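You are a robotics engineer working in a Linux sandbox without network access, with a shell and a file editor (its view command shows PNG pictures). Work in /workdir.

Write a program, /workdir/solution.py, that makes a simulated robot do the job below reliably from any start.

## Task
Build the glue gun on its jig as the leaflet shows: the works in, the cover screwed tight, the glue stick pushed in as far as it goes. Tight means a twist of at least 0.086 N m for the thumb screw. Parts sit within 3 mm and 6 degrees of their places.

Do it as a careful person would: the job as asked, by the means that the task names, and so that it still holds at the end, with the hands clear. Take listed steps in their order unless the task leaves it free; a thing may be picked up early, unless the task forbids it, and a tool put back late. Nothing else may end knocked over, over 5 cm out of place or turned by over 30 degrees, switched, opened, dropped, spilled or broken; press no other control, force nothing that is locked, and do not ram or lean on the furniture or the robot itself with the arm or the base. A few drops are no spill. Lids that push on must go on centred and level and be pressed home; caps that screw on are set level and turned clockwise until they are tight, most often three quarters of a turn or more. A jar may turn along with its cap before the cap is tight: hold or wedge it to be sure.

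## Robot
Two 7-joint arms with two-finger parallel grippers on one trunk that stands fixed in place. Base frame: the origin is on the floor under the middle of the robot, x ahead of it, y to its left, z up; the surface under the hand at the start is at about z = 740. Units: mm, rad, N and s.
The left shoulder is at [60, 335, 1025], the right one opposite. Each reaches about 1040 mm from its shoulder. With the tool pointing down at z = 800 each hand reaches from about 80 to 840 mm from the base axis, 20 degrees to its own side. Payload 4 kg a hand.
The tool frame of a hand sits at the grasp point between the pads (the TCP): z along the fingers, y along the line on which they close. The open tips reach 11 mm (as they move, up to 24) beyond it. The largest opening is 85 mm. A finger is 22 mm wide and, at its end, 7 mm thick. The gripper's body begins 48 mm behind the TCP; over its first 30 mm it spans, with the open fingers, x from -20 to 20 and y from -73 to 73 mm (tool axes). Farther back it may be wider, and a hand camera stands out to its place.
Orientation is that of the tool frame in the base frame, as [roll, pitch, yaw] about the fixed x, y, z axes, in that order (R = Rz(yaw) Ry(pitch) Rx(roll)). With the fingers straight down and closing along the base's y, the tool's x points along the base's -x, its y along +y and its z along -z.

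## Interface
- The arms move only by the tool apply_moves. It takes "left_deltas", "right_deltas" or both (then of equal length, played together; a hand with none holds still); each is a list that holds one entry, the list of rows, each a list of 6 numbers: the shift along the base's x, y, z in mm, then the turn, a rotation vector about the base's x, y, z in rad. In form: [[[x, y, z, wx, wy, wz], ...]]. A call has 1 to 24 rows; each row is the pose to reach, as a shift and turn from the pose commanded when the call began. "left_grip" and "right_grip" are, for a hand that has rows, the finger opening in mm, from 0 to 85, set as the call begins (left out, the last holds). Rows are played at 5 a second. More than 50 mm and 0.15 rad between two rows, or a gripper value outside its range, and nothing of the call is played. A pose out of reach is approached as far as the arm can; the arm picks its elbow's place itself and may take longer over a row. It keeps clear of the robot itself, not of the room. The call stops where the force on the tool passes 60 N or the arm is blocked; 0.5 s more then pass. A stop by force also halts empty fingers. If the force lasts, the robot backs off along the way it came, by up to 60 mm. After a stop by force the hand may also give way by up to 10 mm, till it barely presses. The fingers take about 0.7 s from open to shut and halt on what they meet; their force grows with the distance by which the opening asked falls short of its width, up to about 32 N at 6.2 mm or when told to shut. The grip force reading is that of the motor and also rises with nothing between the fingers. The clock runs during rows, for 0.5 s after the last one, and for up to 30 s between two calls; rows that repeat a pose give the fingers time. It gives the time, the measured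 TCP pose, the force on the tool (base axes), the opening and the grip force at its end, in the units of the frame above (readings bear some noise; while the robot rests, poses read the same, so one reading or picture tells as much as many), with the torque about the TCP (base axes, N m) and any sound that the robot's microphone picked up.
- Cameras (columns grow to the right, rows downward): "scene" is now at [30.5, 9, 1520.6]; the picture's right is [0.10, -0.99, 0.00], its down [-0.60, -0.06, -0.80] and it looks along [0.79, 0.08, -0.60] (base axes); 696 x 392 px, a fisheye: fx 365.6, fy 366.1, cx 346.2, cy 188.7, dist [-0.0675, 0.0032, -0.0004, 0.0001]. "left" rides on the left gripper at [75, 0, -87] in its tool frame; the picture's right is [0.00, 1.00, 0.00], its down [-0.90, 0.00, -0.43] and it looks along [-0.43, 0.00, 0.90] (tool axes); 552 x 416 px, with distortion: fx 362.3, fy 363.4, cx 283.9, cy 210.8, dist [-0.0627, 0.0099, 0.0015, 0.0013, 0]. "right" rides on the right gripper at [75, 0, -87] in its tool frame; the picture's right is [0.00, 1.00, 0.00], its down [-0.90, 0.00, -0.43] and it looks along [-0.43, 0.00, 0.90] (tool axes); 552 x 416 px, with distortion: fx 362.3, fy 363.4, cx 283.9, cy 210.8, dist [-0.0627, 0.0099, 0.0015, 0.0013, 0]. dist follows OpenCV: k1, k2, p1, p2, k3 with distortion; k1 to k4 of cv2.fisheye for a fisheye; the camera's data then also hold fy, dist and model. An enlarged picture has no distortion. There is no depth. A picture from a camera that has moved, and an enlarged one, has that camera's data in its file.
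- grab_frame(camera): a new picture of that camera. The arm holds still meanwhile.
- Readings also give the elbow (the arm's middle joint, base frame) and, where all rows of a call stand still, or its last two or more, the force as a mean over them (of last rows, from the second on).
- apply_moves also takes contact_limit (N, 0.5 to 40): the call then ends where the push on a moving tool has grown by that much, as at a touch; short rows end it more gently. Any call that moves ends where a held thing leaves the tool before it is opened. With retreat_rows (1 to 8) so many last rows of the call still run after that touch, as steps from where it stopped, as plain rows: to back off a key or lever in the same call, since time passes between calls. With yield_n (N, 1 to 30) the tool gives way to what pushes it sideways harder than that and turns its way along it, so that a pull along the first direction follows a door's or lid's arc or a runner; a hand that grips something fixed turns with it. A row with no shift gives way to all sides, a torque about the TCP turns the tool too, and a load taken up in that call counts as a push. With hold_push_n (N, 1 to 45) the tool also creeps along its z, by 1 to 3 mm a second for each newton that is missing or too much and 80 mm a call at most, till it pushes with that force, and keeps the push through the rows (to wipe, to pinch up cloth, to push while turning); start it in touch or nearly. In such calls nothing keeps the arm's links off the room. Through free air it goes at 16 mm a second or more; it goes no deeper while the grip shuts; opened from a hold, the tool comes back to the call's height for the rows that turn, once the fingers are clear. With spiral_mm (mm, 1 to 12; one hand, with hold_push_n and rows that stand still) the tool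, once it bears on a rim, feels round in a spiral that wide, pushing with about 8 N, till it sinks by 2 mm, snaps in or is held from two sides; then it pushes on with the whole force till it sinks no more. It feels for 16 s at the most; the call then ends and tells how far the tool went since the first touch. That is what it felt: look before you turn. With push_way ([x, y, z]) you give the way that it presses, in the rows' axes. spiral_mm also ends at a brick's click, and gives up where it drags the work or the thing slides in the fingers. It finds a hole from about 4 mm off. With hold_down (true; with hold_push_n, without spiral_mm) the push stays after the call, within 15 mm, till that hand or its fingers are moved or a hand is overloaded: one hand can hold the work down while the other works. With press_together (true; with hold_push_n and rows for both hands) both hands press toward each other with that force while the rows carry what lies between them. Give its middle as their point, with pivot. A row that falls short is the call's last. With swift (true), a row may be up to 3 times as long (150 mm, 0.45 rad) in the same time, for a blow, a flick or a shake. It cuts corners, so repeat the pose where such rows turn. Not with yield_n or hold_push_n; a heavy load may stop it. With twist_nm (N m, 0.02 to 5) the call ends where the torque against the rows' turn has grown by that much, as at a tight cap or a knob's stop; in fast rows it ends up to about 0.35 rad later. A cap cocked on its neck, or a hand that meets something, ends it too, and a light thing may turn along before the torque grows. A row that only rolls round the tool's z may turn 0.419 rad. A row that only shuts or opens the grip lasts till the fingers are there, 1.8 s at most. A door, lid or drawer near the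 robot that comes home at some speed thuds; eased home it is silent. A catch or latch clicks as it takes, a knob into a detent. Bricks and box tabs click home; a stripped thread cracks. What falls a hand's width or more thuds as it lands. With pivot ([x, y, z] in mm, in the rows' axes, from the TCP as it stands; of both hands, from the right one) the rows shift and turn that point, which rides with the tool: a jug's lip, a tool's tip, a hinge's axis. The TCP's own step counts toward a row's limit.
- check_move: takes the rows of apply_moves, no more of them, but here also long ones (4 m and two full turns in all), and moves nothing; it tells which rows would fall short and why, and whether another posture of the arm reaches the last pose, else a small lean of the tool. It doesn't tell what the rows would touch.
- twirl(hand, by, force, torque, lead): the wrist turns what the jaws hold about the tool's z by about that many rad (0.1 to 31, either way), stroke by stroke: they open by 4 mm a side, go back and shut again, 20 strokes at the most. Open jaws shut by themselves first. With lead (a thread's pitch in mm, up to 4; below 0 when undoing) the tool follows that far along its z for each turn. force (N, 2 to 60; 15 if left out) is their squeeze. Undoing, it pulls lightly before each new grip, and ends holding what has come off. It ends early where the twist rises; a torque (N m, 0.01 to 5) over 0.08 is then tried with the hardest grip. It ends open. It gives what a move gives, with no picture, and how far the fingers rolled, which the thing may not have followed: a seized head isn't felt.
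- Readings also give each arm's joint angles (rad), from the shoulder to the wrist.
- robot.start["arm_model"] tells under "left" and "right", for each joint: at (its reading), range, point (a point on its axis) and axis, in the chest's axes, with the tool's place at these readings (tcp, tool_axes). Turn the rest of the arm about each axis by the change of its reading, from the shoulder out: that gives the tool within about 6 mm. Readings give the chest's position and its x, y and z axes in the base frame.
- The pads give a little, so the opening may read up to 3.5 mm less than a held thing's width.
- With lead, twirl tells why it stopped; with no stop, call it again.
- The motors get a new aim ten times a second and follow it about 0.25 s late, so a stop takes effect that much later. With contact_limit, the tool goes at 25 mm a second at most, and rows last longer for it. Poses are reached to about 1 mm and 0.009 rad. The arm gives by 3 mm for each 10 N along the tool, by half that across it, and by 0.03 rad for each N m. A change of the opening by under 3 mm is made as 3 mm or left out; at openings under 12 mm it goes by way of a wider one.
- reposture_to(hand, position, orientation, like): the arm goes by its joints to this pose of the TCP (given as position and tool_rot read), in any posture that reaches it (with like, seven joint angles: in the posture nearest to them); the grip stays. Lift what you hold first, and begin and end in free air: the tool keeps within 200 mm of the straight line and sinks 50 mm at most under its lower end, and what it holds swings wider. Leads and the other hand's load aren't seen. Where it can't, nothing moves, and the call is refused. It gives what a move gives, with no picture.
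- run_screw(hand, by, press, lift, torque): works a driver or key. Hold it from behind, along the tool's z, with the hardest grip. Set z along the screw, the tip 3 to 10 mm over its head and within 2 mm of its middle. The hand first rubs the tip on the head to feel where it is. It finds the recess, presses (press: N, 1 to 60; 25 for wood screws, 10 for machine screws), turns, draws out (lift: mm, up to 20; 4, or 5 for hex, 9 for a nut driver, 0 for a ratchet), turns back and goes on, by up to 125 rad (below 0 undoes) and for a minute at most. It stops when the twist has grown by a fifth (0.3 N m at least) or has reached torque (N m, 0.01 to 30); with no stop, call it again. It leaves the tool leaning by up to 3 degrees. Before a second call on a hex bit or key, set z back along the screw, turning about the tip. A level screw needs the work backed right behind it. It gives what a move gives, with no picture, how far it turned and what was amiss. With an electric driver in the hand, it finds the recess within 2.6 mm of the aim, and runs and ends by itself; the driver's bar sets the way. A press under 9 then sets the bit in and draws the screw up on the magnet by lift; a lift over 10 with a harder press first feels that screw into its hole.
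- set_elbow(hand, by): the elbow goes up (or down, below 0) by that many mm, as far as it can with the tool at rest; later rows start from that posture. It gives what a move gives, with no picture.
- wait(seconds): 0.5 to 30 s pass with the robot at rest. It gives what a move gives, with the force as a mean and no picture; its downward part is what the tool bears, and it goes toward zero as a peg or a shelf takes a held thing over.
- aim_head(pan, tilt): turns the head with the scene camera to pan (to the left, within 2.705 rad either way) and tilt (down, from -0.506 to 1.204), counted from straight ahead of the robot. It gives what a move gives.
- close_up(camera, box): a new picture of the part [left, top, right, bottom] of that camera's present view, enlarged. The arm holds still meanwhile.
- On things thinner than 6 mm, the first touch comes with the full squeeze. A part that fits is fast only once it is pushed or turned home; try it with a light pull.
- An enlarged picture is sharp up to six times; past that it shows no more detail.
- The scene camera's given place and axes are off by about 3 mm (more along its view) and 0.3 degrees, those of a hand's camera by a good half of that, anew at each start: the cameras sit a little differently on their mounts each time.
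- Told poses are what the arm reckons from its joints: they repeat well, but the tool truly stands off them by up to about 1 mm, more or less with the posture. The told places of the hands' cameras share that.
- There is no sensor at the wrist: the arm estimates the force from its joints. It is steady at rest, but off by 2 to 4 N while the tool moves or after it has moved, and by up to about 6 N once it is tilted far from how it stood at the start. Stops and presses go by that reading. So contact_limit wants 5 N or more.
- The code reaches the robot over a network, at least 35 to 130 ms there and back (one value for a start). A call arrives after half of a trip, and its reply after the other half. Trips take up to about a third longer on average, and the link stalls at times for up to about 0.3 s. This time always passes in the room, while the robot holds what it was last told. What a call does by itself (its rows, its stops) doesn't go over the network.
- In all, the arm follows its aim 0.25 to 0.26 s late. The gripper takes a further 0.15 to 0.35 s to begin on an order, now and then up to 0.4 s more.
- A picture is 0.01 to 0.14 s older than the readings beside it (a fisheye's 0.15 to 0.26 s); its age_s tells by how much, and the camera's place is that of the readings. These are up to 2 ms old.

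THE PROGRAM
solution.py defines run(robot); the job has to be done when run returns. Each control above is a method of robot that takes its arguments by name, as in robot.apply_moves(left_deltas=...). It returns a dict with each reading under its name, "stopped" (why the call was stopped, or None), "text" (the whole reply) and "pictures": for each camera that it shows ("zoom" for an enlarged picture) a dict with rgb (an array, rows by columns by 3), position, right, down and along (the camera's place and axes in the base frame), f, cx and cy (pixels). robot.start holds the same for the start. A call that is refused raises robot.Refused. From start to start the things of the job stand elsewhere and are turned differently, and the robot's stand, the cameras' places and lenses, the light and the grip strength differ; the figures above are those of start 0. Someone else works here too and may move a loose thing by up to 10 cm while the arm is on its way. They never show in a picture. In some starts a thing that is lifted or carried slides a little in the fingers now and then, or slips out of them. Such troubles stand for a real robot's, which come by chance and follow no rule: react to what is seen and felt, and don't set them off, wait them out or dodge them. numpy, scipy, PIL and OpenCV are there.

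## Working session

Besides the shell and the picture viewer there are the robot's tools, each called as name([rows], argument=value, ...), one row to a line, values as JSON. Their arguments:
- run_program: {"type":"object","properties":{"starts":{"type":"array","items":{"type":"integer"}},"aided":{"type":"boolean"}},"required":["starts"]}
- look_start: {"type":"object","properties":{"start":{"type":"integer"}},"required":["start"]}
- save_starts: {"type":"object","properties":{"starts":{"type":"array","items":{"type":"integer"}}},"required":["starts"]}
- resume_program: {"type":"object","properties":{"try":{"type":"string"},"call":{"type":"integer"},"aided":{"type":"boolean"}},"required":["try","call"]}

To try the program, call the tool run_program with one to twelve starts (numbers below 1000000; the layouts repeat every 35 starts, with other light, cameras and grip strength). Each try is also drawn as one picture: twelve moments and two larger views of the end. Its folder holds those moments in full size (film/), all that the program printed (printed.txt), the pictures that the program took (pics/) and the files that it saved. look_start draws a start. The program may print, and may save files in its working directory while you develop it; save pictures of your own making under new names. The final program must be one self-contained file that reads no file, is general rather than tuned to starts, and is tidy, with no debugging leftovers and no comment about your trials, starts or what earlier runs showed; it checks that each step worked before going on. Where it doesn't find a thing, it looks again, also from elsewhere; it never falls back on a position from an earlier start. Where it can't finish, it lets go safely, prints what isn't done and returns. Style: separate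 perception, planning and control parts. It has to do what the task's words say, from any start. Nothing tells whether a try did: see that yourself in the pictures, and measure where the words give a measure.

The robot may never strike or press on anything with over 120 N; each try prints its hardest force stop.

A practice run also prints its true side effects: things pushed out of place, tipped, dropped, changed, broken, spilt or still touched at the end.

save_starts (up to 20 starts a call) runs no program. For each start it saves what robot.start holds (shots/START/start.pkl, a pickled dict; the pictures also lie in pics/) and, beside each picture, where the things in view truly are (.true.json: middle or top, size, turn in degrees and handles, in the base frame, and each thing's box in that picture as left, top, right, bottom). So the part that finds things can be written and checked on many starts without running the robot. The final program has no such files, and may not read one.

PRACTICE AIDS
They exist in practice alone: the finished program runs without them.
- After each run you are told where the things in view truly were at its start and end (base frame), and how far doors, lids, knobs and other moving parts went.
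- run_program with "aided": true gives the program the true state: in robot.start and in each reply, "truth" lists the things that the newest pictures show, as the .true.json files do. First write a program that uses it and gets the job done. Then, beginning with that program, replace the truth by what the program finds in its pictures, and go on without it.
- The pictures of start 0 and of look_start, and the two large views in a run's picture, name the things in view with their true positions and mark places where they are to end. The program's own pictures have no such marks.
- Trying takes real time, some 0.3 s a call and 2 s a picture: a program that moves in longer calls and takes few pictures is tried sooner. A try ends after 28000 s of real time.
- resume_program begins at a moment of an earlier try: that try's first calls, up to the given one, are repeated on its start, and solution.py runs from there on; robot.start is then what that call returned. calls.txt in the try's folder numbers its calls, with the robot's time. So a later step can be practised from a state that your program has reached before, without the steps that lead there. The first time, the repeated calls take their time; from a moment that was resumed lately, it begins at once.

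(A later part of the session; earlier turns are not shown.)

```bash
cd /workdir && cat dev/build.sh && ls src && wc -l src/*
```

```text
#!/bin/bash
# usage: build.sh [extra files appended]; without extras the '# DBG' lines are dropped
cd /workdir
python - "$@" <<'P'
import sys,glob
text="\n\n\n".join(open(f).read().strip("\n") for f in sorted(glob.glob("src/*.py")))+"\n"
if len(sys.argv)==1: text="".join(l for l in text.splitlines(True) if not l.endswith("# DBG\n"))
open("solution.py","w").write(text+"".join(open(f).read() for f in sys.argv[1:]))
P
python -m py_compile solution.py && wc -l solution.py
00_head.py
10_geometry.py
20_models.py
30_vision.py
35_match.py
40_survey.py
50_planning.py
60_control.py
70_job.py
    19 src/00_head.py
   267 src/10_geometry.py
   290 src/20_models.py
   141 src/30_vision.py
   217 src/35_match.py
   428 src/40_survey.py
   431 src/50_planning.py
   180 src/60_control.py
   669 src/70_job.py
  2642 total
```

```bash
cd /workdir && ls runs | tail -14 && for d in runs/059_start*; do echo "== $d"; grep -E "NOTFOUND|FAILED|LAY|SHORT|NONE|!|TROUBLE|SCOOP|MISSING" $d/log.txt | head -8; done; grep carriage runs/059_start155/log.txt | tail -8
```

```text
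058_start194
058_start229
059_start143
059_start146
059_start149
059_start150
059_start151
059_start152
059_start153
059_start154
059_start155
059_start157
059_start158
059_start161
== runs/059_start143
 126 c62    ! apply_moves stopped in row 7 (left hand): the held thing left the tool; the commanded pose is now the measured one ()
 126 c62   TRAVEL SHORT left [-106.6  218.5   25.3    7.7   -4.  -112.2] goal [685.2 -50.2 825.6] [ 694.5 -135.    71.3   32.4] roll 52.43
 126 c62  LAY DOWN 0.00
 135 c68   measure sleeve NOTFOUND (0.47 0.00 True) at [580.5 164.4 759.5] moved [0. 0. 0.] up (0.11 -0.06 -0.99) (n2 n3)
 517 c252    ! apply_moves stopped in row 5 (left hand): the held thing left the tool; the commanded pose is now the measured one ()
 521 c254  PICK FAILED ((0.76 100.84) (0.38 0.66)) width 18.80 12.30
1075 c500    ! apply_moves stopped in row 9 (right hand): the held thing left the tool; the commanded pose is now the measured one ()
1075 c500   TRAVEL SHORT right [-111.4 -100.5    5.9   -0.3   -0.3 -126.1] goal [ 702.2 -105.8  846.1] [692.7  60.9  80.2  24.9] roll -65.20
== runs/059_start146
== runs/059_start149
1331 c632  PICK FAILED ((0.73 36.01) (0.72 0.04)) width 12.80 0.00
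== runs/059_start150
== runs/059_start151
== runs/059_start152
1094 c487    ! apply_moves stopped in row 1 (left hand): the held thing left the tool; the commanded pose is now the measured one ()
1097 c489  PICK FAILED ((0.77 43.04) (0.37 0.76)) width 22.80 0.00
1106 c493  plan screw NONE 14.5s
1106 c493  plan screw NONE 28.3s
1106 c493  SCOOP (right 26.00 7.60)
1153 c500  LAY DOWN 9.20
1576 c717  plan screw NONE 15.9s
1576 c717  plan screw NONE 31.5s
== runs/059_start153
 797 c405    ! apply_moves stopped in row 6 (right hand): the held thing left the tool; the commanded pose is now the measured one ()
 797 c405   TRAVEL SHORT right [ -0.5 -35.6  13.7  -0.1   0.5   0.4] goal [ 631.2 -144.5  828.7] [558.  -34.3  49.2  36. ] roll 2.92
 797 c405  LAY DOWN 29.10
 806 c411   measure cover NOTFOUND (0.25 0.38 True) at [ 622.4 -133.5  764.7] moved [0. 0. 0.] up (0.00 -0.01 1.00) (n74 n75)
1071 c532    ! apply_moves stopped in row 1 (right hand): the held thing left the tool; the commanded pose is now the measured one ()
1074 c534  PICK FAILED ((0.75 31.46) (0.42 0.50)) width 22.70 0.00
1381 c683  PICK FAILED ((0.71 22.08) (0.27 1.32)) width 12.80 0.00
1418 c694  PICK FAILED ((0.71 35.65) (1.11 0.59)) width 12.80 0.00
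== runs/059_start154
1053 c511  LAY DOWN 15.60
1632 c785  plan stick NONE 5.8s
1632 c785  plan stick NONE 11.8s
1632 c785  SCOOP None
1681 c796  PICK FAILED ((0.80 126.91) (0.61 0.09)) width 12.80 0.00
1691 c801  plan stick NONE 4.6s
1691 c801  plan stick NONE 8.7s
1691 c801  SCOOP None
== runs/059_start155
 110 c59  PICK FAILED ((0.89 59.84) (0.21 0.11)) width 24.80 0.00
 116 c63   measure sleeve NOTFOUND (0.26 0.00 True) at [629.1 207.6 758. ] moved [0. 0. 0.] up (-0.00 -0.00 1.00) (n2 n3)
 571 c286  PICK FAILED ((0.70 65.80) (0.24 0.37)) width 19.50 14.10
== runs/059_start157
  99 c54   measure sleeve NOTFOUND (0.28 0.00 True) at [496.1 249.2 749. ] moved [0. 0. 0.] up (1.00 0.00 0.00) (n0 n1)
 420 c205    ! apply_moves stopped in row 19 (left hand): the held thing left the tool; the commanded pose is now the measured one ()
 420 c205   TRAVEL SHORT left [-0.1 -0.5 -0.3 -0.2  0.1 -0. ] goal [466.6  16.6 795.7] [ 603.2 -129.8   74.6   22.7] roll -131.21
 420 c205  LAY DOWN 0.00
 431 c211   measure pilot light NOTFOUND (0.17 0.00 True) at [449.9  -0.5 753.4] moved [0. 0. 0.] up (0.00 0.00 1.00) (n27 n28)
 958 c457    ! apply_moves stopped in row 5 (right hand): the held thing left the tool; the commanded pose is now the measured one ()
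 962 c459  PICK FAILED ((0.74 31.28) (1.44 0.33)) width 22.80 15.60
1041 c487    ! apply_moves stopped in row 8 (right hand): the held thing left the tool; the commanded pose is now the measured one ()
== runs/059_start158
 421 c220    ! apply_moves stopped in row 10 (left hand): the held thing left the tool; the commanded pose is now the measured one ()
 421 c220   TRAVEL SHORT left [61.7 40.2 41.7 -0.3  0.2 -8.5] goal [442.6  -7.4 801. ] [516.8 130.9  58.8  48. ] roll 88.52
 421 c220  LAY DOWN 0.00
 431 c226   measure switch NOTFOUND (0.36 0.00 True) at [512.6  38.9 746. ] moved [0. 0. 0.] up (0.00 -1.00 -0.01) (n28 n29)
== runs/059_start161
 403 c211   measure carriage ok (0.71 0.80 False) at [450.  -49.7 750.1] moved [-0.2  0.4 -0.1] up (-0.00 -0.00 1.00) (n25 n26)
 403 c211  plan carriage (right 22 final 2.03 0 0) 0.4s
 434 c228   measure carriage ok (0.79 0.96 False) at [690.1 -82.  766.9] moved [ 0.2  0.5 -0.4] up (-0.00 0.00 1.00) (n28 n29)
 434 c228   error carriage ([-0.4  0.2  0. ] [-0.  -0.   0.3]) 
 868 c413   measure carriage ok (0.79 0.92 False) at [690.6 -81.8 767. ] moved [-0.1 -0.5  0. ] up (-0.00 -0.00 1.00) (n73 n74)
 868 c413   error carriage ([-0.2  0.1  0.1] [ 0.  -0.  -0.3]) 
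 980 c458   measure carriage ok (0.78 0.93 False) at [691.  -81.6 767. ] moved [-0.1  0.1 -0. ] up (-0.00 -0.00 1.00) (n93 n94)
 980 c458   error carriage ([-0.1  0.1  0.1] [ 0.  -0.  -0.3]) 
```

```bash
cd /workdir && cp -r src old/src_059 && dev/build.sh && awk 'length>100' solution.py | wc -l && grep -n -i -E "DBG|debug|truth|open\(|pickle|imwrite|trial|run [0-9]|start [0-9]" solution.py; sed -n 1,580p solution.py
```

```text
2641 solution.py
0
"""Builds the cordless glue gun on its jig, step by step as the leaflet shows.

The file has these parts: geometry, the models of the things, perception, planning, control
and the job. Things are found and measured by fitting the edges of their models to pictures.
"""

import itertools
from collections import Counter, namedtuple
from contextlib import contextmanager, suppress
from functools import cached_property, lru_cache, partial

import cv2
import numpy as np
from numpy.lib.stride_tricks import sliding_window_view
from scipy.ndimage import gaussian_filter, gaussian_filter1d, maximum_filter
from scipy.spatial import ConvexHull
from scipy.spatial.transform import Rotation
from scipy.special import expit


# ======================================================================================
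# Geometry: poses are 4x4 matrices, lengths are in mm
# ======================================================================================

X, Y, Z = np.eye(3)


def unit(v):
    v = np.asarray(v, float)
    return v / (np.linalg.norm(v, axis=-1, keepdims=True) + 1e-12)


def rot(vector):
    return cv2.Rodrigues(np.asarray(vector, float))[0]


def rot_vector(R):
    return Rotation.from_matrix(R).as_rotvec()


def pose(R=None, p=(0, 0, 0)):
    T = np.eye(4)
    if R is not None:
        T[:3, :3] = R
    T[:3, 3] = p
    return T


def shift(x=0.0, y=0.0, z=0.0):
    return pose(None, (x, y, z))


def turn(axis, degrees):
    return pose(rot(np.asarray(axis, float) * np.radians(degrees)))


def turn_about(point, axis, degrees):
    return shift(*point) @ turn(axis, degrees) @ shift(*-point)


def inverse(T):
    return pose(T[:3, :3].T, -T[:3, :3].T @ T[:3, 3])


def apply(T, points):
    return np.asarray(points, float) @ T[:3, :3].T + T[:3, 3]


def apply_all(poses, points):
    return points @ poses[:, :3, :3].transpose(0, 2, 1) + poses[:, None, :3, 3]


def moved(T, vector):
    """T shifted along the axes of its parent frame."""
    return shift(*vector) @ T


def nudged(T, step):
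    """T shifted by step[:3] and turned by step[3:] about its own origin, in parent axes."""
    return pose(rot(step[3:]) @ T[:3, :3], T[:3, 3] + step[:3])


def difference(A, B):
    """The step that nudges B to A."""
    return np.r_[A[:3, 3] - B[:3, 3], rot_vector(A[:3, :3] @ B[:3, :3].T)]


def gap(A, B):
    """Distance (mm) and angle (degrees) between two poses."""
    d = difference(A, B)
    return np.linalg.norm(d[:3]), np.degrees(np.linalg.norm(d[3:]))


def tipped(start, end):
    """The smallest turn that takes one direction to another."""
    axis = np.cross(start, end)
    angle = np.arctan2(np.linalg.norm(axis), np.dot(start, end))
    return pose(rot(angle * (unit(axis) if np.linalg.norm(axis) > 1e-9 else across(start))))


def across(axis):
    return unit(np.cross(axis, X if abs(axis[0]) < 0.9 else Y))


def levelled(T):
    return nudged(T, np.r_[0, 0, 0, rot_vector(tipped(T[:3, 2], Z)[:3, :3])])


def level_at(T, height):
    return moved(levelled(T), Z * (height - T[2, 3]))


def grid(xs, ys, z):
    """Level points in rows and columns."""
    return np.stack(np.meshgrid(xs, ys, z), -1)[:, :, 0]


def wrapped(degrees, middle=0.0):
    return middle + (degrees - middle + 180) % 360 - 180


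class Solid:
    """A convex body spanned by two rings of corners and grown by a rounding radius."""

    def __init__(self, low, high, radius, colour):
        n = len(low)
        i, j = np.arange(n), (np.arange(n) + 1) % n
        self.corners = np.vstack([low, high])
        self.radius, self.colour = radius, colour
        self.centre = self.corners.mean(0)
        self.reach = np.linalg.norm(self.corners - self.centre, axis=1).max() + radius
        cap = np.cross(low - low.mean(0), low[j] - low.mean(0)).sum(0)
        normals = unit(np.vstack([np.cross(low[j] - low, high - low), cap, cap]))
        anchors = np.vstack([low, low[0], high[0]])
        self.normals = normals * np.sign(((anchors - self.centre) * normals).sum(1))[:, None]
        self.offsets = (anchors * self.normals).sum(1) + radius
        self.edges = np.vstack([np.c_[i, j], np.c_[i + n, j + n], np.c_[j, j + n]])
        self.faces = np.vstack([np.c_[i, i * 0 + n], np.c_[i, i * 0 + n + 1], np.c_[i, j]])

    def distance(self, points):
        """Signed distance, underestimated off edges and corners."""
        return (points @ self.normals.T - self.offsets).max(-1)

    def hides(self, points, eye, margin):
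        """Whether the body, grown by margin, lies between each point and the eye."""
        above = points @ self.normals.T - self.offsets - margin
        rate = (eye - points) @ self.normals.T
        at = -above / np.where(np.abs(rate) < 1e-9, 1e-9, rate)
        enter = np.where(rate <= -1e-9, at, 0).max(1)
        return enter < np.where(rate > -1e-9, at, 1).min(1)


def prism(outline, z0, z1, colour, radius=0.0, frame=np.eye(4)):
    """A convex outline (counter-clockwise) drawn out from z0 to z1."""
    outline = np.asarray(outline, float)
    along = unit(np.roll(outline, -1, 0) - outline)
    inward = np.c_[-along[:, 1], along[:, 0]]
    before = np.roll(inward, 1, 0)
    core = outline + radius * (inward + before) / (1 + (inward * before).sum(1))[:, None]
    rings = [apply(frame, np.c_[core, np.full(len(core), z)]) for z in (z0 + radius, z1 - radius)]
    return Solid(*rings, radius, colour)


def box(xs, ys, zs, colour, radius=0.0, frame=np.eye(4)):
    outline = [(xs[0], ys[0]), (xs[1], ys[0]), (xs[1], ys[1]), (xs[0], ys[1])]
    return prism(outline, *zs, colour, radius, frame)


def circle(centre, axis, diameter, sides=24):
    axis = unit(axis)
    u = across(axis)
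    angle = np.arange(sides)[:, None] * 2 * np.pi / sides
    ring = np.cos(angle) * u + np.sin(angle) * np.cross(axis, u)
    return np.asarray(centre, float) + ring * diameter / (1 + np.cos(np.pi / sides))


def rod(start, end, diameter, colour, radius=0.0, end_diameter=None, sides=24):
    """A cylinder or a cone."""
    start, end = np.asarray(start, float), np.asarray(end, float)
    axis = unit(end - start)
    low = circle(start + axis * radius, axis, diameter - 2 * radius, sides)
    high = circle(end - axis * radius, axis, (end_diameter or diameter) - 2 * radius, sides)
    return Solid(low, high, radius, colour)


class Mark:
    """A closed line on a face: the rim of a hole or the border of a label."""

    def __init__(self, outline, normal):
        self.outline, self.normal = np.asarray(outline, float), unit(normal)


def hole(centre, normal, diameter):
    return Mark(circle(centre, normal, diameter), normal)


class Shape:
    """Solids and marks, with the points on their edges that a picture can show."""

    def __init__(self, solids, marks=(), spacing=1.5):
        self.solids, self.marks = list(solids), list(marks)
        rows = []
        for k, s in enumerate(self.solids):
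            count = len(s.edges)
            rows.append(np.c_[s.corners[s.edges[:, 0]], s.corners[s.edges[:, 1]],
                              s.normals[s.faces[:, 0]], s.normals[s.faces[:, 1]],
                              np.full(count, s.radius), np.full(count, k)])
        for m in self.marks:
            count = len(m.outline)
            rows.append(np.c_[m.outline, np.roll(m.outline, -1, 0), np.tile(m.normal, (count, 2)),
                              np.zeros(count), np.full(count, -1)])
        rows = np.vstack(rows)
        self.start, self.span = rows[:, :3], rows[:, 3:6] - rows[:, :3]
        self.left, self.right = rows[:, 6:9], rows[:, 9:12]
        self.radius, self.owner = rows[:, 12], rows[:, 13].astype(int)
        self.sharp = ((self.left * self.right).sum(1) < 0.85) | (self.owner < 0)
        counts = np.maximum(1, np.round(np.linalg.norm(self.span, axis=1) / spacing)).astype(int)
        self.lengths = np.linalg.norm(self.span, axis=1) / counts
        self.edge = np.repeat(np.arange(len(rows)), counts)
        self.fraction = np.concatenate([(np.arange(c) + 0.5) / c for c in counts])
        self.corners = np.vstack([s.corners for s in self.solids])
        self.radii = np.concatenate([np.full(len(s.corners), s.radius) for s in self.solids])
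        self._drop_seams()
        self.centre = (self.points.min(0) + self.points.max(0)) / 2
        self.reach = np.linalg.norm(self.points - self.centre, axis=1).max()

    def _drop_seams(self):
        """Leave out the edges that lie in or on another solid of the same colour."""
        edge = self.edge
        points = (self.start[edge] + self.span[edge] * self.fraction[:, None]
                  + unit(self.left[edge] + self.right[edge]) * self.radius[edge, None])
        colours = np.array([s.colour for s in self.solids] + [""])[self.owner[edge]]
        buried = np.zeros(len(edge), bool)
        for k, s in enumerate(self.solids):
            buried |= ((self.owner[edge] != k) & (colours == s.colour)
                       & (s.distance(points) < 0.05 + 0.4 * self.radius[edge]))
        self.edge, self.fraction = edge[~buried], self.fraction[~buried]
        self.points = points[~buried]

    @cached_property
    def areas(self):
        """The mean area that each of the colours takes up in a picture."""
        corners = {}
        for s in self.solids:
            corners.setdefault(s.colour, []).extend(s.corners)
        return {colour: ConvexHull(points).area / 4 for colour, points in corners.items()}

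    def bottom(self, T):
        return (apply(T, self.corners)[:, 2] - self.radii).min()

    def base(self, T):
        """The lowest height of the main body, which comes first among the solids."""
        return apply(T, self.solids[0].corners)[:, 2].min() - self.solids[0].radius

    def hides(self, points, eye, margin=0.0, owner=None):
        hidden = np.zeros(len(points), bool)
        rays = unit(points - eye)
        for k, s in enumerate(self.solids):
            offset = s.centre - eye
            near = offset @ offset - (rays @ offset) ** 2 < (s.reach + max(margin, 0)) ** 2
            near &= ~hidden if owner is None else ~hidden & (owner != k)
            if near.any():
                hidden[near] = s.hides(points[near], eye, margin)
        return hidden

    def edge_points(self, eye, edge, fraction):
        """Points on the rounded edges as seen from the eye, their outward sides and kinds."""
        core = self.start[edge] + self.span[edge] * fraction[:, None]
        left, right, ray = self.left[edge], self.right[edge], unit(eye - core)
        facing_left, facing_right = (left * ray).sum(1), (right * ray).sum(1)
        outline = (facing_left > 0) != (facing_right > 0)
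        crease = (np.minimum(facing_left, facing_right) > 0.12) & self.sharp[edge]
        middle, side = unit(left + right), unit(np.cross(self.span[edge], ray))
        side *= np.where((side * middle).sum(1) < 0, -1, 1)[:, None]
        points = core + self.radius[edge, None] * np.where(outline[:, None], side, middle)
        return points, side, outline, crease

    def contour(self, eye, keep=None):
        """Indices, points, outward sides and outline flags of the edge points in sight."""
        points, side, outline, crease = self.edge_points(eye, self.edge, self.fraction)
        index = np.flatnonzero((outline | crease) & (True if keep is None else keep(points)))
        owner = self.owner[self.edge[index]]
        lifted = points[index] + 0.15 * unit(eye - points[index])
        index = index[~self.hides(lifted, eye, 0.02, owner)]
        return index, points[index], side[index], outline[index]


# ======================================================================================
# Models. The gun's frame: x to the rear, y away from the handle, z up from the jig
# ======================================================================================

TABLE, JIG_TOP, BOARD_TOP, RACK_TOP = 740.0, 752.0, 748.0, 16.0
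FLOOR, WALL_TOP, BOSS_TOP, COVER_TOP, BORE = 4.9, 14.8, 25.5, 29.6, 14.9
OUTLINE = np.array([(-84, -14), (-58, -22), (-36, -22), (-20, -42), (22, -42), (42, -150),
                    (48, -156), (80, -150), (83, -143), (64, -36), (72, -20), (72, 14), (64, 22),
                    (-58, 22), (-84, 14)], float)
PIECES = ([0, 1, 2, 13, 14], [13, 2, 9, 10, 11, 12], [2, 3, 4, 9], [4, 5, 6, 7, 8, 9])
BOSSES = ((-26, -21.5), (28, 13.5), (62.4, -141.6))
PIN = (-4, -31)
PEGS = ((-48.5, -27), (77, -13), (24, -85), (79, -91), (64.5, -158), (-38.5, 27), (41, 27))
JIG_MIDDLE, JIG_HOLD, LEAFLET_LEAN = (-8, -62, 0), (-106, -40, 0), 29.0
HEAD, PITCH, THREAD, LET_GO = 9.0, 0.7, 4.7, 7.5
STICK_OUT, REAR_WALL, GUIDE_MOUTH, STICK_HOME = 86.0, 72.0, 62.0, -43.0
RACK_HOLES, CRADLE = ((-75, -95), (-30, -95), (15, -95)), (0, 111, 15.5)
# x, y, turn, length, width, height of the side ribs, height of the end ribs
POCKETS = {"heater": (-60, 0, 0, 37, 21.2, 11.3, 7.1),
           "sleeve": (-27.5, 0, 0, 19, 19, 10.3, 10.3),
           "carriage": (4, 0, 0, 17, 23, 10.3, 10.3),
           "guide": (54, 0, 0, 23, 19, 10.3, 10.3),
           "pilot light": (23.5, -21, 0, 12, 12, 10.3, 10.3),
           "switch": (47, -24, 0, 19, 13, 10.3, 10.3),
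           "cell": (50, -74, 10.5, 19, 66, 13.9, 13.9),
           "charging module": (58.8, -121.6, 10.5, 21, 11, 10.3, 10.3)}


def block(length, width, height, colour, radius):
    return box((-length / 2, length / 2), (-width / 2, width / 2), (-height / 2, height / 2),
               colour, radius)


def label(x, y, length, width, degrees=0.0):
    corners = np.array([(-1, -1, 0), (1, -1, 0), (1, 1, 0), (-1, 1, 0)]) * (length, width, 0) / 2
    return Mark(apply(shift(x, y) @ turn(Z, degrees), corners), Z)


def housing_shape():
    solids = [prism(OUTLINE[piece], 0, 4.3, "yellow") for piece in PIECES]
    walls = [(OUTLINE[i], OUTLINE[(i + 1) % 15]) for i in range(15) if i not in (3, 10, 14)]
    walls += [(OUTLINE[10], (72, -5)), ((72, 5), OUTLINE[11]),
              (OUTLINE[14], (-84, 8)), ((-84, -8), OUTLINE[0])]
    for start, end in walls:
        dx, dy = np.subtract(end, start)
        frame = shift(*start) @ turn(Z, np.degrees(np.arctan2(dy, dx)))
        solids.append(box((0, np.hypot(dx, dy)), (0, 2.3), (3, WALL_TOP), "yellow", 0.45, frame))
    for x, y, degrees, length, width, sides, ends in POCKETS.values():
        frame, a, b = shift(x, y) @ turn(Z, degrees), length / 2, width / 2
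        for xs, ys, top in (((-a, a), (b, b + 2), sides), ((-a, a), (-b - 2, -b), sides),
                            ((a, a + 2), (-b - 2, b + 2), ends),
                            ((-a - 2, -a), (-b - 2, b + 2), ends)):
            solids.append(box(xs, ys, (3, top), "yellow", 0.45, frame))
    solids += [rod((x, y, 1), (x, y, BOSS_TOP), 9.2, "yellow") for x, y in BOSSES]
    solids += [rod((*PIN, 1), (*PIN, 23.9), 5.1, "yellow"),
               rod((*PIN, 23.9), (*PIN, 24.7), 5.1, "yellow", end_diameter=3.6)]
    return Shape(solids, [hole((x, y, BOSS_TOP), Z, 4.2) for x, y in BOSSES], 2.0)


def jig_shape():
    return Shape([box((-123, 107), (-172, 48), (-12, 0), "slate", 2.2)]
                 + [rod((x, y, 0), (x, y, 8), 10, "steel", sides=12) for x, y in PEGS], (), 6.0)


def cover_shape():
    marks = [hole((x, y, 0), Z, 5.3) for x, y in BOSSES]
    marks += [hole((23.5, -21, 0), Z, 8.7), label(47, -24, 10.8, 10.8), label(-10, 4, 40, 13),
              label(52.5, -87.1, 24, 66, 10.5)]
    marks += [label(-70 + 6 * i, 0, 2, 16, -15) for i in range(5)]
    solids = [prism(OUTLINE[piece], WALL_TOP - COVER_TOP, 0, "yellow", 1.0) for piece in PIECES]
    return Shape(solids, marks, 2.0)


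def left_board_shape():
    return Shape([box((-80, 80), (-110, 110), (-8, 0), "wood", 0.5),
                  rod((45, -30.5, -1), (45, -30.5, 6), 4.6, "wood", sides=8),
                  *(box((x - 2, x + 2), (-80, -30), (-1, 8), "wood") for x in (-11.5, 11.5))],
                 (), 3.0)


def right_board_shape():
    solids = [box((-100, 100), (-125, 125), (-8, 0), "wood", 0.5),
              box((-92, 32), (-108, -82), (-1, RACK_TOP), "wood", 0.3)]
    for x in (-45, 45):
        solids.append(box((x - 5, x + 5), (100, 122), (-1, 12), "wood", 0.3))
        solids += [box((x - 5, x + 5), (y - 2.2, y + 2.2), (0, 16), "wood", 0.3)
                   for y in (105.2, 116.8)]
    return Shape(solids, [hole((x, y, RACK_TOP), Z, 5.5) for x, y in RACK_HOLES], 2.0)


def leaflet_shape():
    return Shape([box((0, 3), (-210, 210), (1.5, 301), "white", 0, turn(Y, LEAFLET_LEAN))], (), 6.0)


def bored_block_shape(length, width, colour):
    return Shape([block(length, width, 20, colour, 1.5)],
                 [hole(X * s * length / 2, X * s, 12) for s in (1, -1)], 1.0)


def heater_shape():
    return Shape([block(36, 20, 20, "steel", 3), rod(-17 * X, -32 * X, 14, "black"),
                  rod(-32 * X, -40 * X, 14, "black", end_diameter=8.8),
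                  rod(-40 * X, -51 * X, 8.4, "brass", end_diameter=2.4)], (), 1.2)


def pilot_shape():
    return Shape([block(11, 11, 19, "grey", 1), rod(8 * Z, 16 * Z, 5, "green", sides=16),
                  rod(16 * Z, 17 * Z, 5, "green", end_diameter=3, sides=16)], (), 1.0)


def switch_shape():
    return Shape([block(18, 12, 14, "black", 1),
                  box((-3.5, 3.5), (-3.5, 3.5), (5, 21), "red", 0.7)], (), 1.0)


def trigger_shape():
    lever = ([(-3, 0), (4, -26.5), (17, -20), (4, -2)],
             [(4, -26.5), (-1.5, -44), (4, -50), (13.5, -46), (17, -20)])
    return Shape([rod(-9 * Z, 9 * Z, 13, "black")] + [prism(o, -7, 7, "black", 0.8) for o in lever],
                 [hole(9 * s * Z, s * Z, 5.8) for s in (1, -1)], 1.2)


def cell_shape():
    return Shape([rod(-32.5 * Y, 32.5 * Y, 18, "blue", 0.6)],
                 [hole(32.5 * s * Y, s * Y, 12) for s in (1, -1)], 1.5)


def screw_shape():
    return Shape([rod(-4.5 * Z, 4.5 * Z, 16, "brass", 1.2),
                  rod(-18.5 * Z, -4 * Z, 3.8, "brass", 0.8, sides=16)], (), 1.0)


# Two opposite faces: frame's y runs from one to the other; patch is their half size in x and z.
# What the pads cover of it should lie inset from their edges, and be spread widely enough.
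Grip = namedtuple("Grip", "frame width patch inset spread", defaults=[2.5, 3.0])


def block_grips(length, width, height, radius):
    a, b, c = np.array([length, width, height]) / 2 - radius
    return [Grip(np.eye(4), width, (a, c)), Grip(turn(Z, 90), length, (b, c)),
            Grip(turn(X, 90), height, (a, b))]


def turns(axis, count):
    return [turn(axis, 360 * i / count) for i in range(count)]


def combined(first, second):
    return [A @ B for A in first for B in second]


class Kind:
    """A sort of thing.

    symmetries are the turns that leave it the same; rests are the directions in its frame
    that point up when it lies on a flat top; with one of the topples up, it can be let go to
    tip into the nearest rest; a round thing has an axis.
    """

    def __init__(self, name, shape, symmetries=(np.eye(4),), rests=(Z,), grips=(), axis=None,
                 topples=()):
        self.name, self.shape, self.grips, self.axis = name, shape, grips, axis
        self.symmetries = np.array(symmetries)
        self.rests = [tipped(unit(up), Z) for up in rests]
        self.topples = [tipped(unit(up), Z) for up in topples]

    def resting(self, T, height):
        """T raised or lowered until the part stands on a top at that height."""
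        return moved(T, (height - self.shape.bottom(T)) * Z)

    def nearest(self, T, goal):
        """The pose that looks like T and is turned least from the goal."""
        poses = T @ self.symmetries
        T = poses[np.argmax((poses[:, :3, :3] * goal[:3, :3]).sum((1, 2)))]
        if self.axis is None:
            return T
        return T @ pose(rot(self.axis * (rot_vector(T[:3, :3].T @ goal[:3, :3]) @ self.axis)))

    def rolled(self, T):
        """The pose that looks like T in which a round thing has a level direction across it."""
        if self.axis is None or abs(T[2, :3] @ self.axis) > 0.98:
            return T
        return T @ tipped(np.roll(self.axis, 1), unit(np.cross(T[2, :3], self.axis)))


def block_kind(name, shape, size, radius):
    return Kind(name, shape, combined(turns(X, 2), turns(Z, 2)), (Z, X, Y),
                block_grips(*size, radius))


def make_kinds():
    return {kind.name: kind for kind in (
        Kind("jig", jig_shape()),
        Kind("housing", housing_shape()),
        Kind("leaflet", leaflet_shape()),
        Kind("left board", left_board_shape()),
        Kind("right board", right_board_shape()),
        block_kind("sleeve", bored_block_shape(18, 18, "red"), (18, 18, 20), 1.5),
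        Kind("heater", heater_shape(), turns(X, 4), [Z], block_grips(36, 20, 20, 3)[:1]),
        block_kind("guide", bored_block_shape(22, 18, "black"), (22, 18, 20), 1.5),
        block_kind("carriage", bored_block_shape(16, 22, "white"), (16, 22, 20), 1.5),
        Kind("pilot light", pilot_shape(), turns(Z, 4), (Z, X), block_grips(11, 11, 19, 1)[:1]),
        Kind("switch", switch_shape(), turns(Z, 2), (Z, X, Y),
             block_grips(18, 12, 14, 1)[:2]
             + [Grip(shift(z=14) @ turn(Z, a), 7, (2.8, 6.3)) for a in (0, 90)]),
        Kind("trigger", trigger_shape(), [np.eye(4)],
             ((-0.015, 0.05, 1), (-0.015, 0.05, -1), (0.993, 0.113, 0), (-0.9, -0.44, 0)),
             [Grip(turn(Z, -72), 12.4, (1.5, 9)), Grip(turn(X, 90), 18, (5, 5), 4.0),
              Grip(turn(Z, 6.5) @ shift(-0.8, -21.8), 56.6, (1.5, 7), 4.0, 7.0)],
             topples=((0.57, 0.065, 0.82), (-0.57, -0.065, 0.82), (0.933, 0.106, -0.342))),
        block_kind("charging module", Shape([block(20, 10, 18, "green", 1)], (), 1.0),
                   (20, 10, 18), 1),
        Kind("cell", cell_shape(), combined(turns(Y, 24), turns(Z, 2)), (Z, Y),
             [Grip(turn(Z, 90), 18, (20, 1.5)), Grip(np.eye(4), 65, (6, 6))], Y),
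        Kind("cover", cover_shape(), [np.eye(4)], [Z],
             [Grip(shift(45.5, -55, -7.4) @ turn(Z, 100.3), 42.5, (9, 7))]),
        Kind("screw", screw_shape(), turns(Z, 24), (Z, -Z, X),
             [Grip(np.eye(4), 16, (1.5, 3.4)), Grip(shift(z=-12), 3.8, (0.5, 6))], Z),
        Kind("stick", Shape([rod(-75 * X, 75 * X, 7, "white", 0.7)], (), 1.5),
             combined(turns(X, 24), turns(Z, 2)), [Z], [Grip(shift(64), 7, (10, 1), 7)], X))}


KINDS = make_kinds()
LEVER = Kind("lever", KINDS["trigger"].shape,
             grips=[Grip(shift(6, -43) @ turn(Z, 77.5), 15, (3, 6))])
FIXTURES = ("jig", "housing", "leaflet", "left board", "right board")
LARGE = (*FIXTURES, "cover")
# The bored blocks are nearly cubes: these turns hardly change their outline.
BORED = ("sleeve", "guide", "carriage")
CUBE_TURNS = combined(turns(unit(X + Y + Z), 3), [np.eye(4), turn(Z, 90)])[1:]
FLOORS = (BOARD_TOP + RACK_TOP, BOARD_TOP + 12, JIG_TOP + FLOOR, JIG_TOP, BOARD_TOP, TABLE)
WORKS = ("sleeve", "heater", "guide", "carriage", "pilot light", "switch", "trigger",
         "charging module", "cell")

# How a part goes in: the heights over its seat below which it is in, below which it has caught
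# the opening, and at which it is free; how far off it may be to go in, and to be caught.
Entry = namedtuple("Entry", "inside caught free play catch")
ENTRIES = {**dict.fromkeys(WORKS, Entry(3.0, 5.0, 8.0, 0.9, 1.5)),
           "heater": Entry(1.7, 5.5, 9.0, 0.9, 1.7), "trigger": Entry(2.2, 13.0, 22.0, 1.0, 1.6),
           "cover": Entry(1.1, 5.3, 10.0, 0.5, 1.3), "screw": Entry(0.5, 5.4, 9.0, 0.7, 2.1)}


def seat_of(name):
    """Where one of the works belongs, in the gun's frame."""
    x, y, degrees = POCKETS[name][:3] if name in POCKETS else (*PIN, 0)
    return KINDS[name].resting(shift(x, y) @ turn(Z, degrees), FLOOR)


def screw_at(boss, rise):
    """The pose, in the gun's frame, of a screw whose head is rise above the cover."""
    return shift(*boss, COVER_TOP + rise + HEAD / 2)


def stick_at(tip, droop=0.0):
    """The pose, in the gun's frame, of the stick when its tip has come to that x."""
    return shift(GUIDE_MOUTH, 0, BORE) @ turn(Y, droop) @ shift(tip + 75 - GUIDE_MOUTH)


def tip_depth(width):
    """How far the finger tips reach beyond the TCP at an opening."""
    return np.sqrt(57.5 ** 2 - (width / 2 - 5.6) ** 2) - 32.55


def pad_shape(width):
    """The two finger pads in the tool's frame."""
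    angle = np.linspace(0, np.pi / 2, 6)
    corner = np.c_[6 + 5 * np.cos(angle), 5 * np.sin(angle) - 5]
    outline = np.vstack([[(-11, -37.5), (11, -37.5)], corner, corner[::-1] * (-1, 1)])
    frame = shift(z=tip_depth(width)) @ turn(X, 90)
    return Shape([prism(outline, y, y + 6.58, "black", 0, frame)
                  for y in (width / 2, -width / 2 - 6.58)], (), 1.0)


def finger_boxes(width, opening):
    """Boxes (x, y and z ranges) that the fingers sweep between two openings, tips first."""
    tip = tip_depth(width)
    return [((-side, side), sorted((s * width / 2, s * (opening / 2 + out))),
             (tip - back, tip - front))
            for side, out, front, back in ((11, 6.6, 0, 37.5), (7.5, 11.3, 5.5, 40),
                                           (7.5, 12.8, 8.5, 40), (14, 22, 33, 62), (20, 32, 43, 75))
            for s in (1, -1)]


@lru_cache(maxsize=None)
def finger_shape(width):
    return Shape([box(*sides, "black") for sides in finger_boxes(width, width)], (), 1000)


BODY_BOXES = [((-20, 20), (-73, 73), (-85, -48)), ((-45, 45), (-45, 45), (-150, -62)),
              ((45, 105), (-22, 22), (-125, -72)), ((-55, 55), (-55, 55), (-360, -150))]


# ======================================================================================
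```

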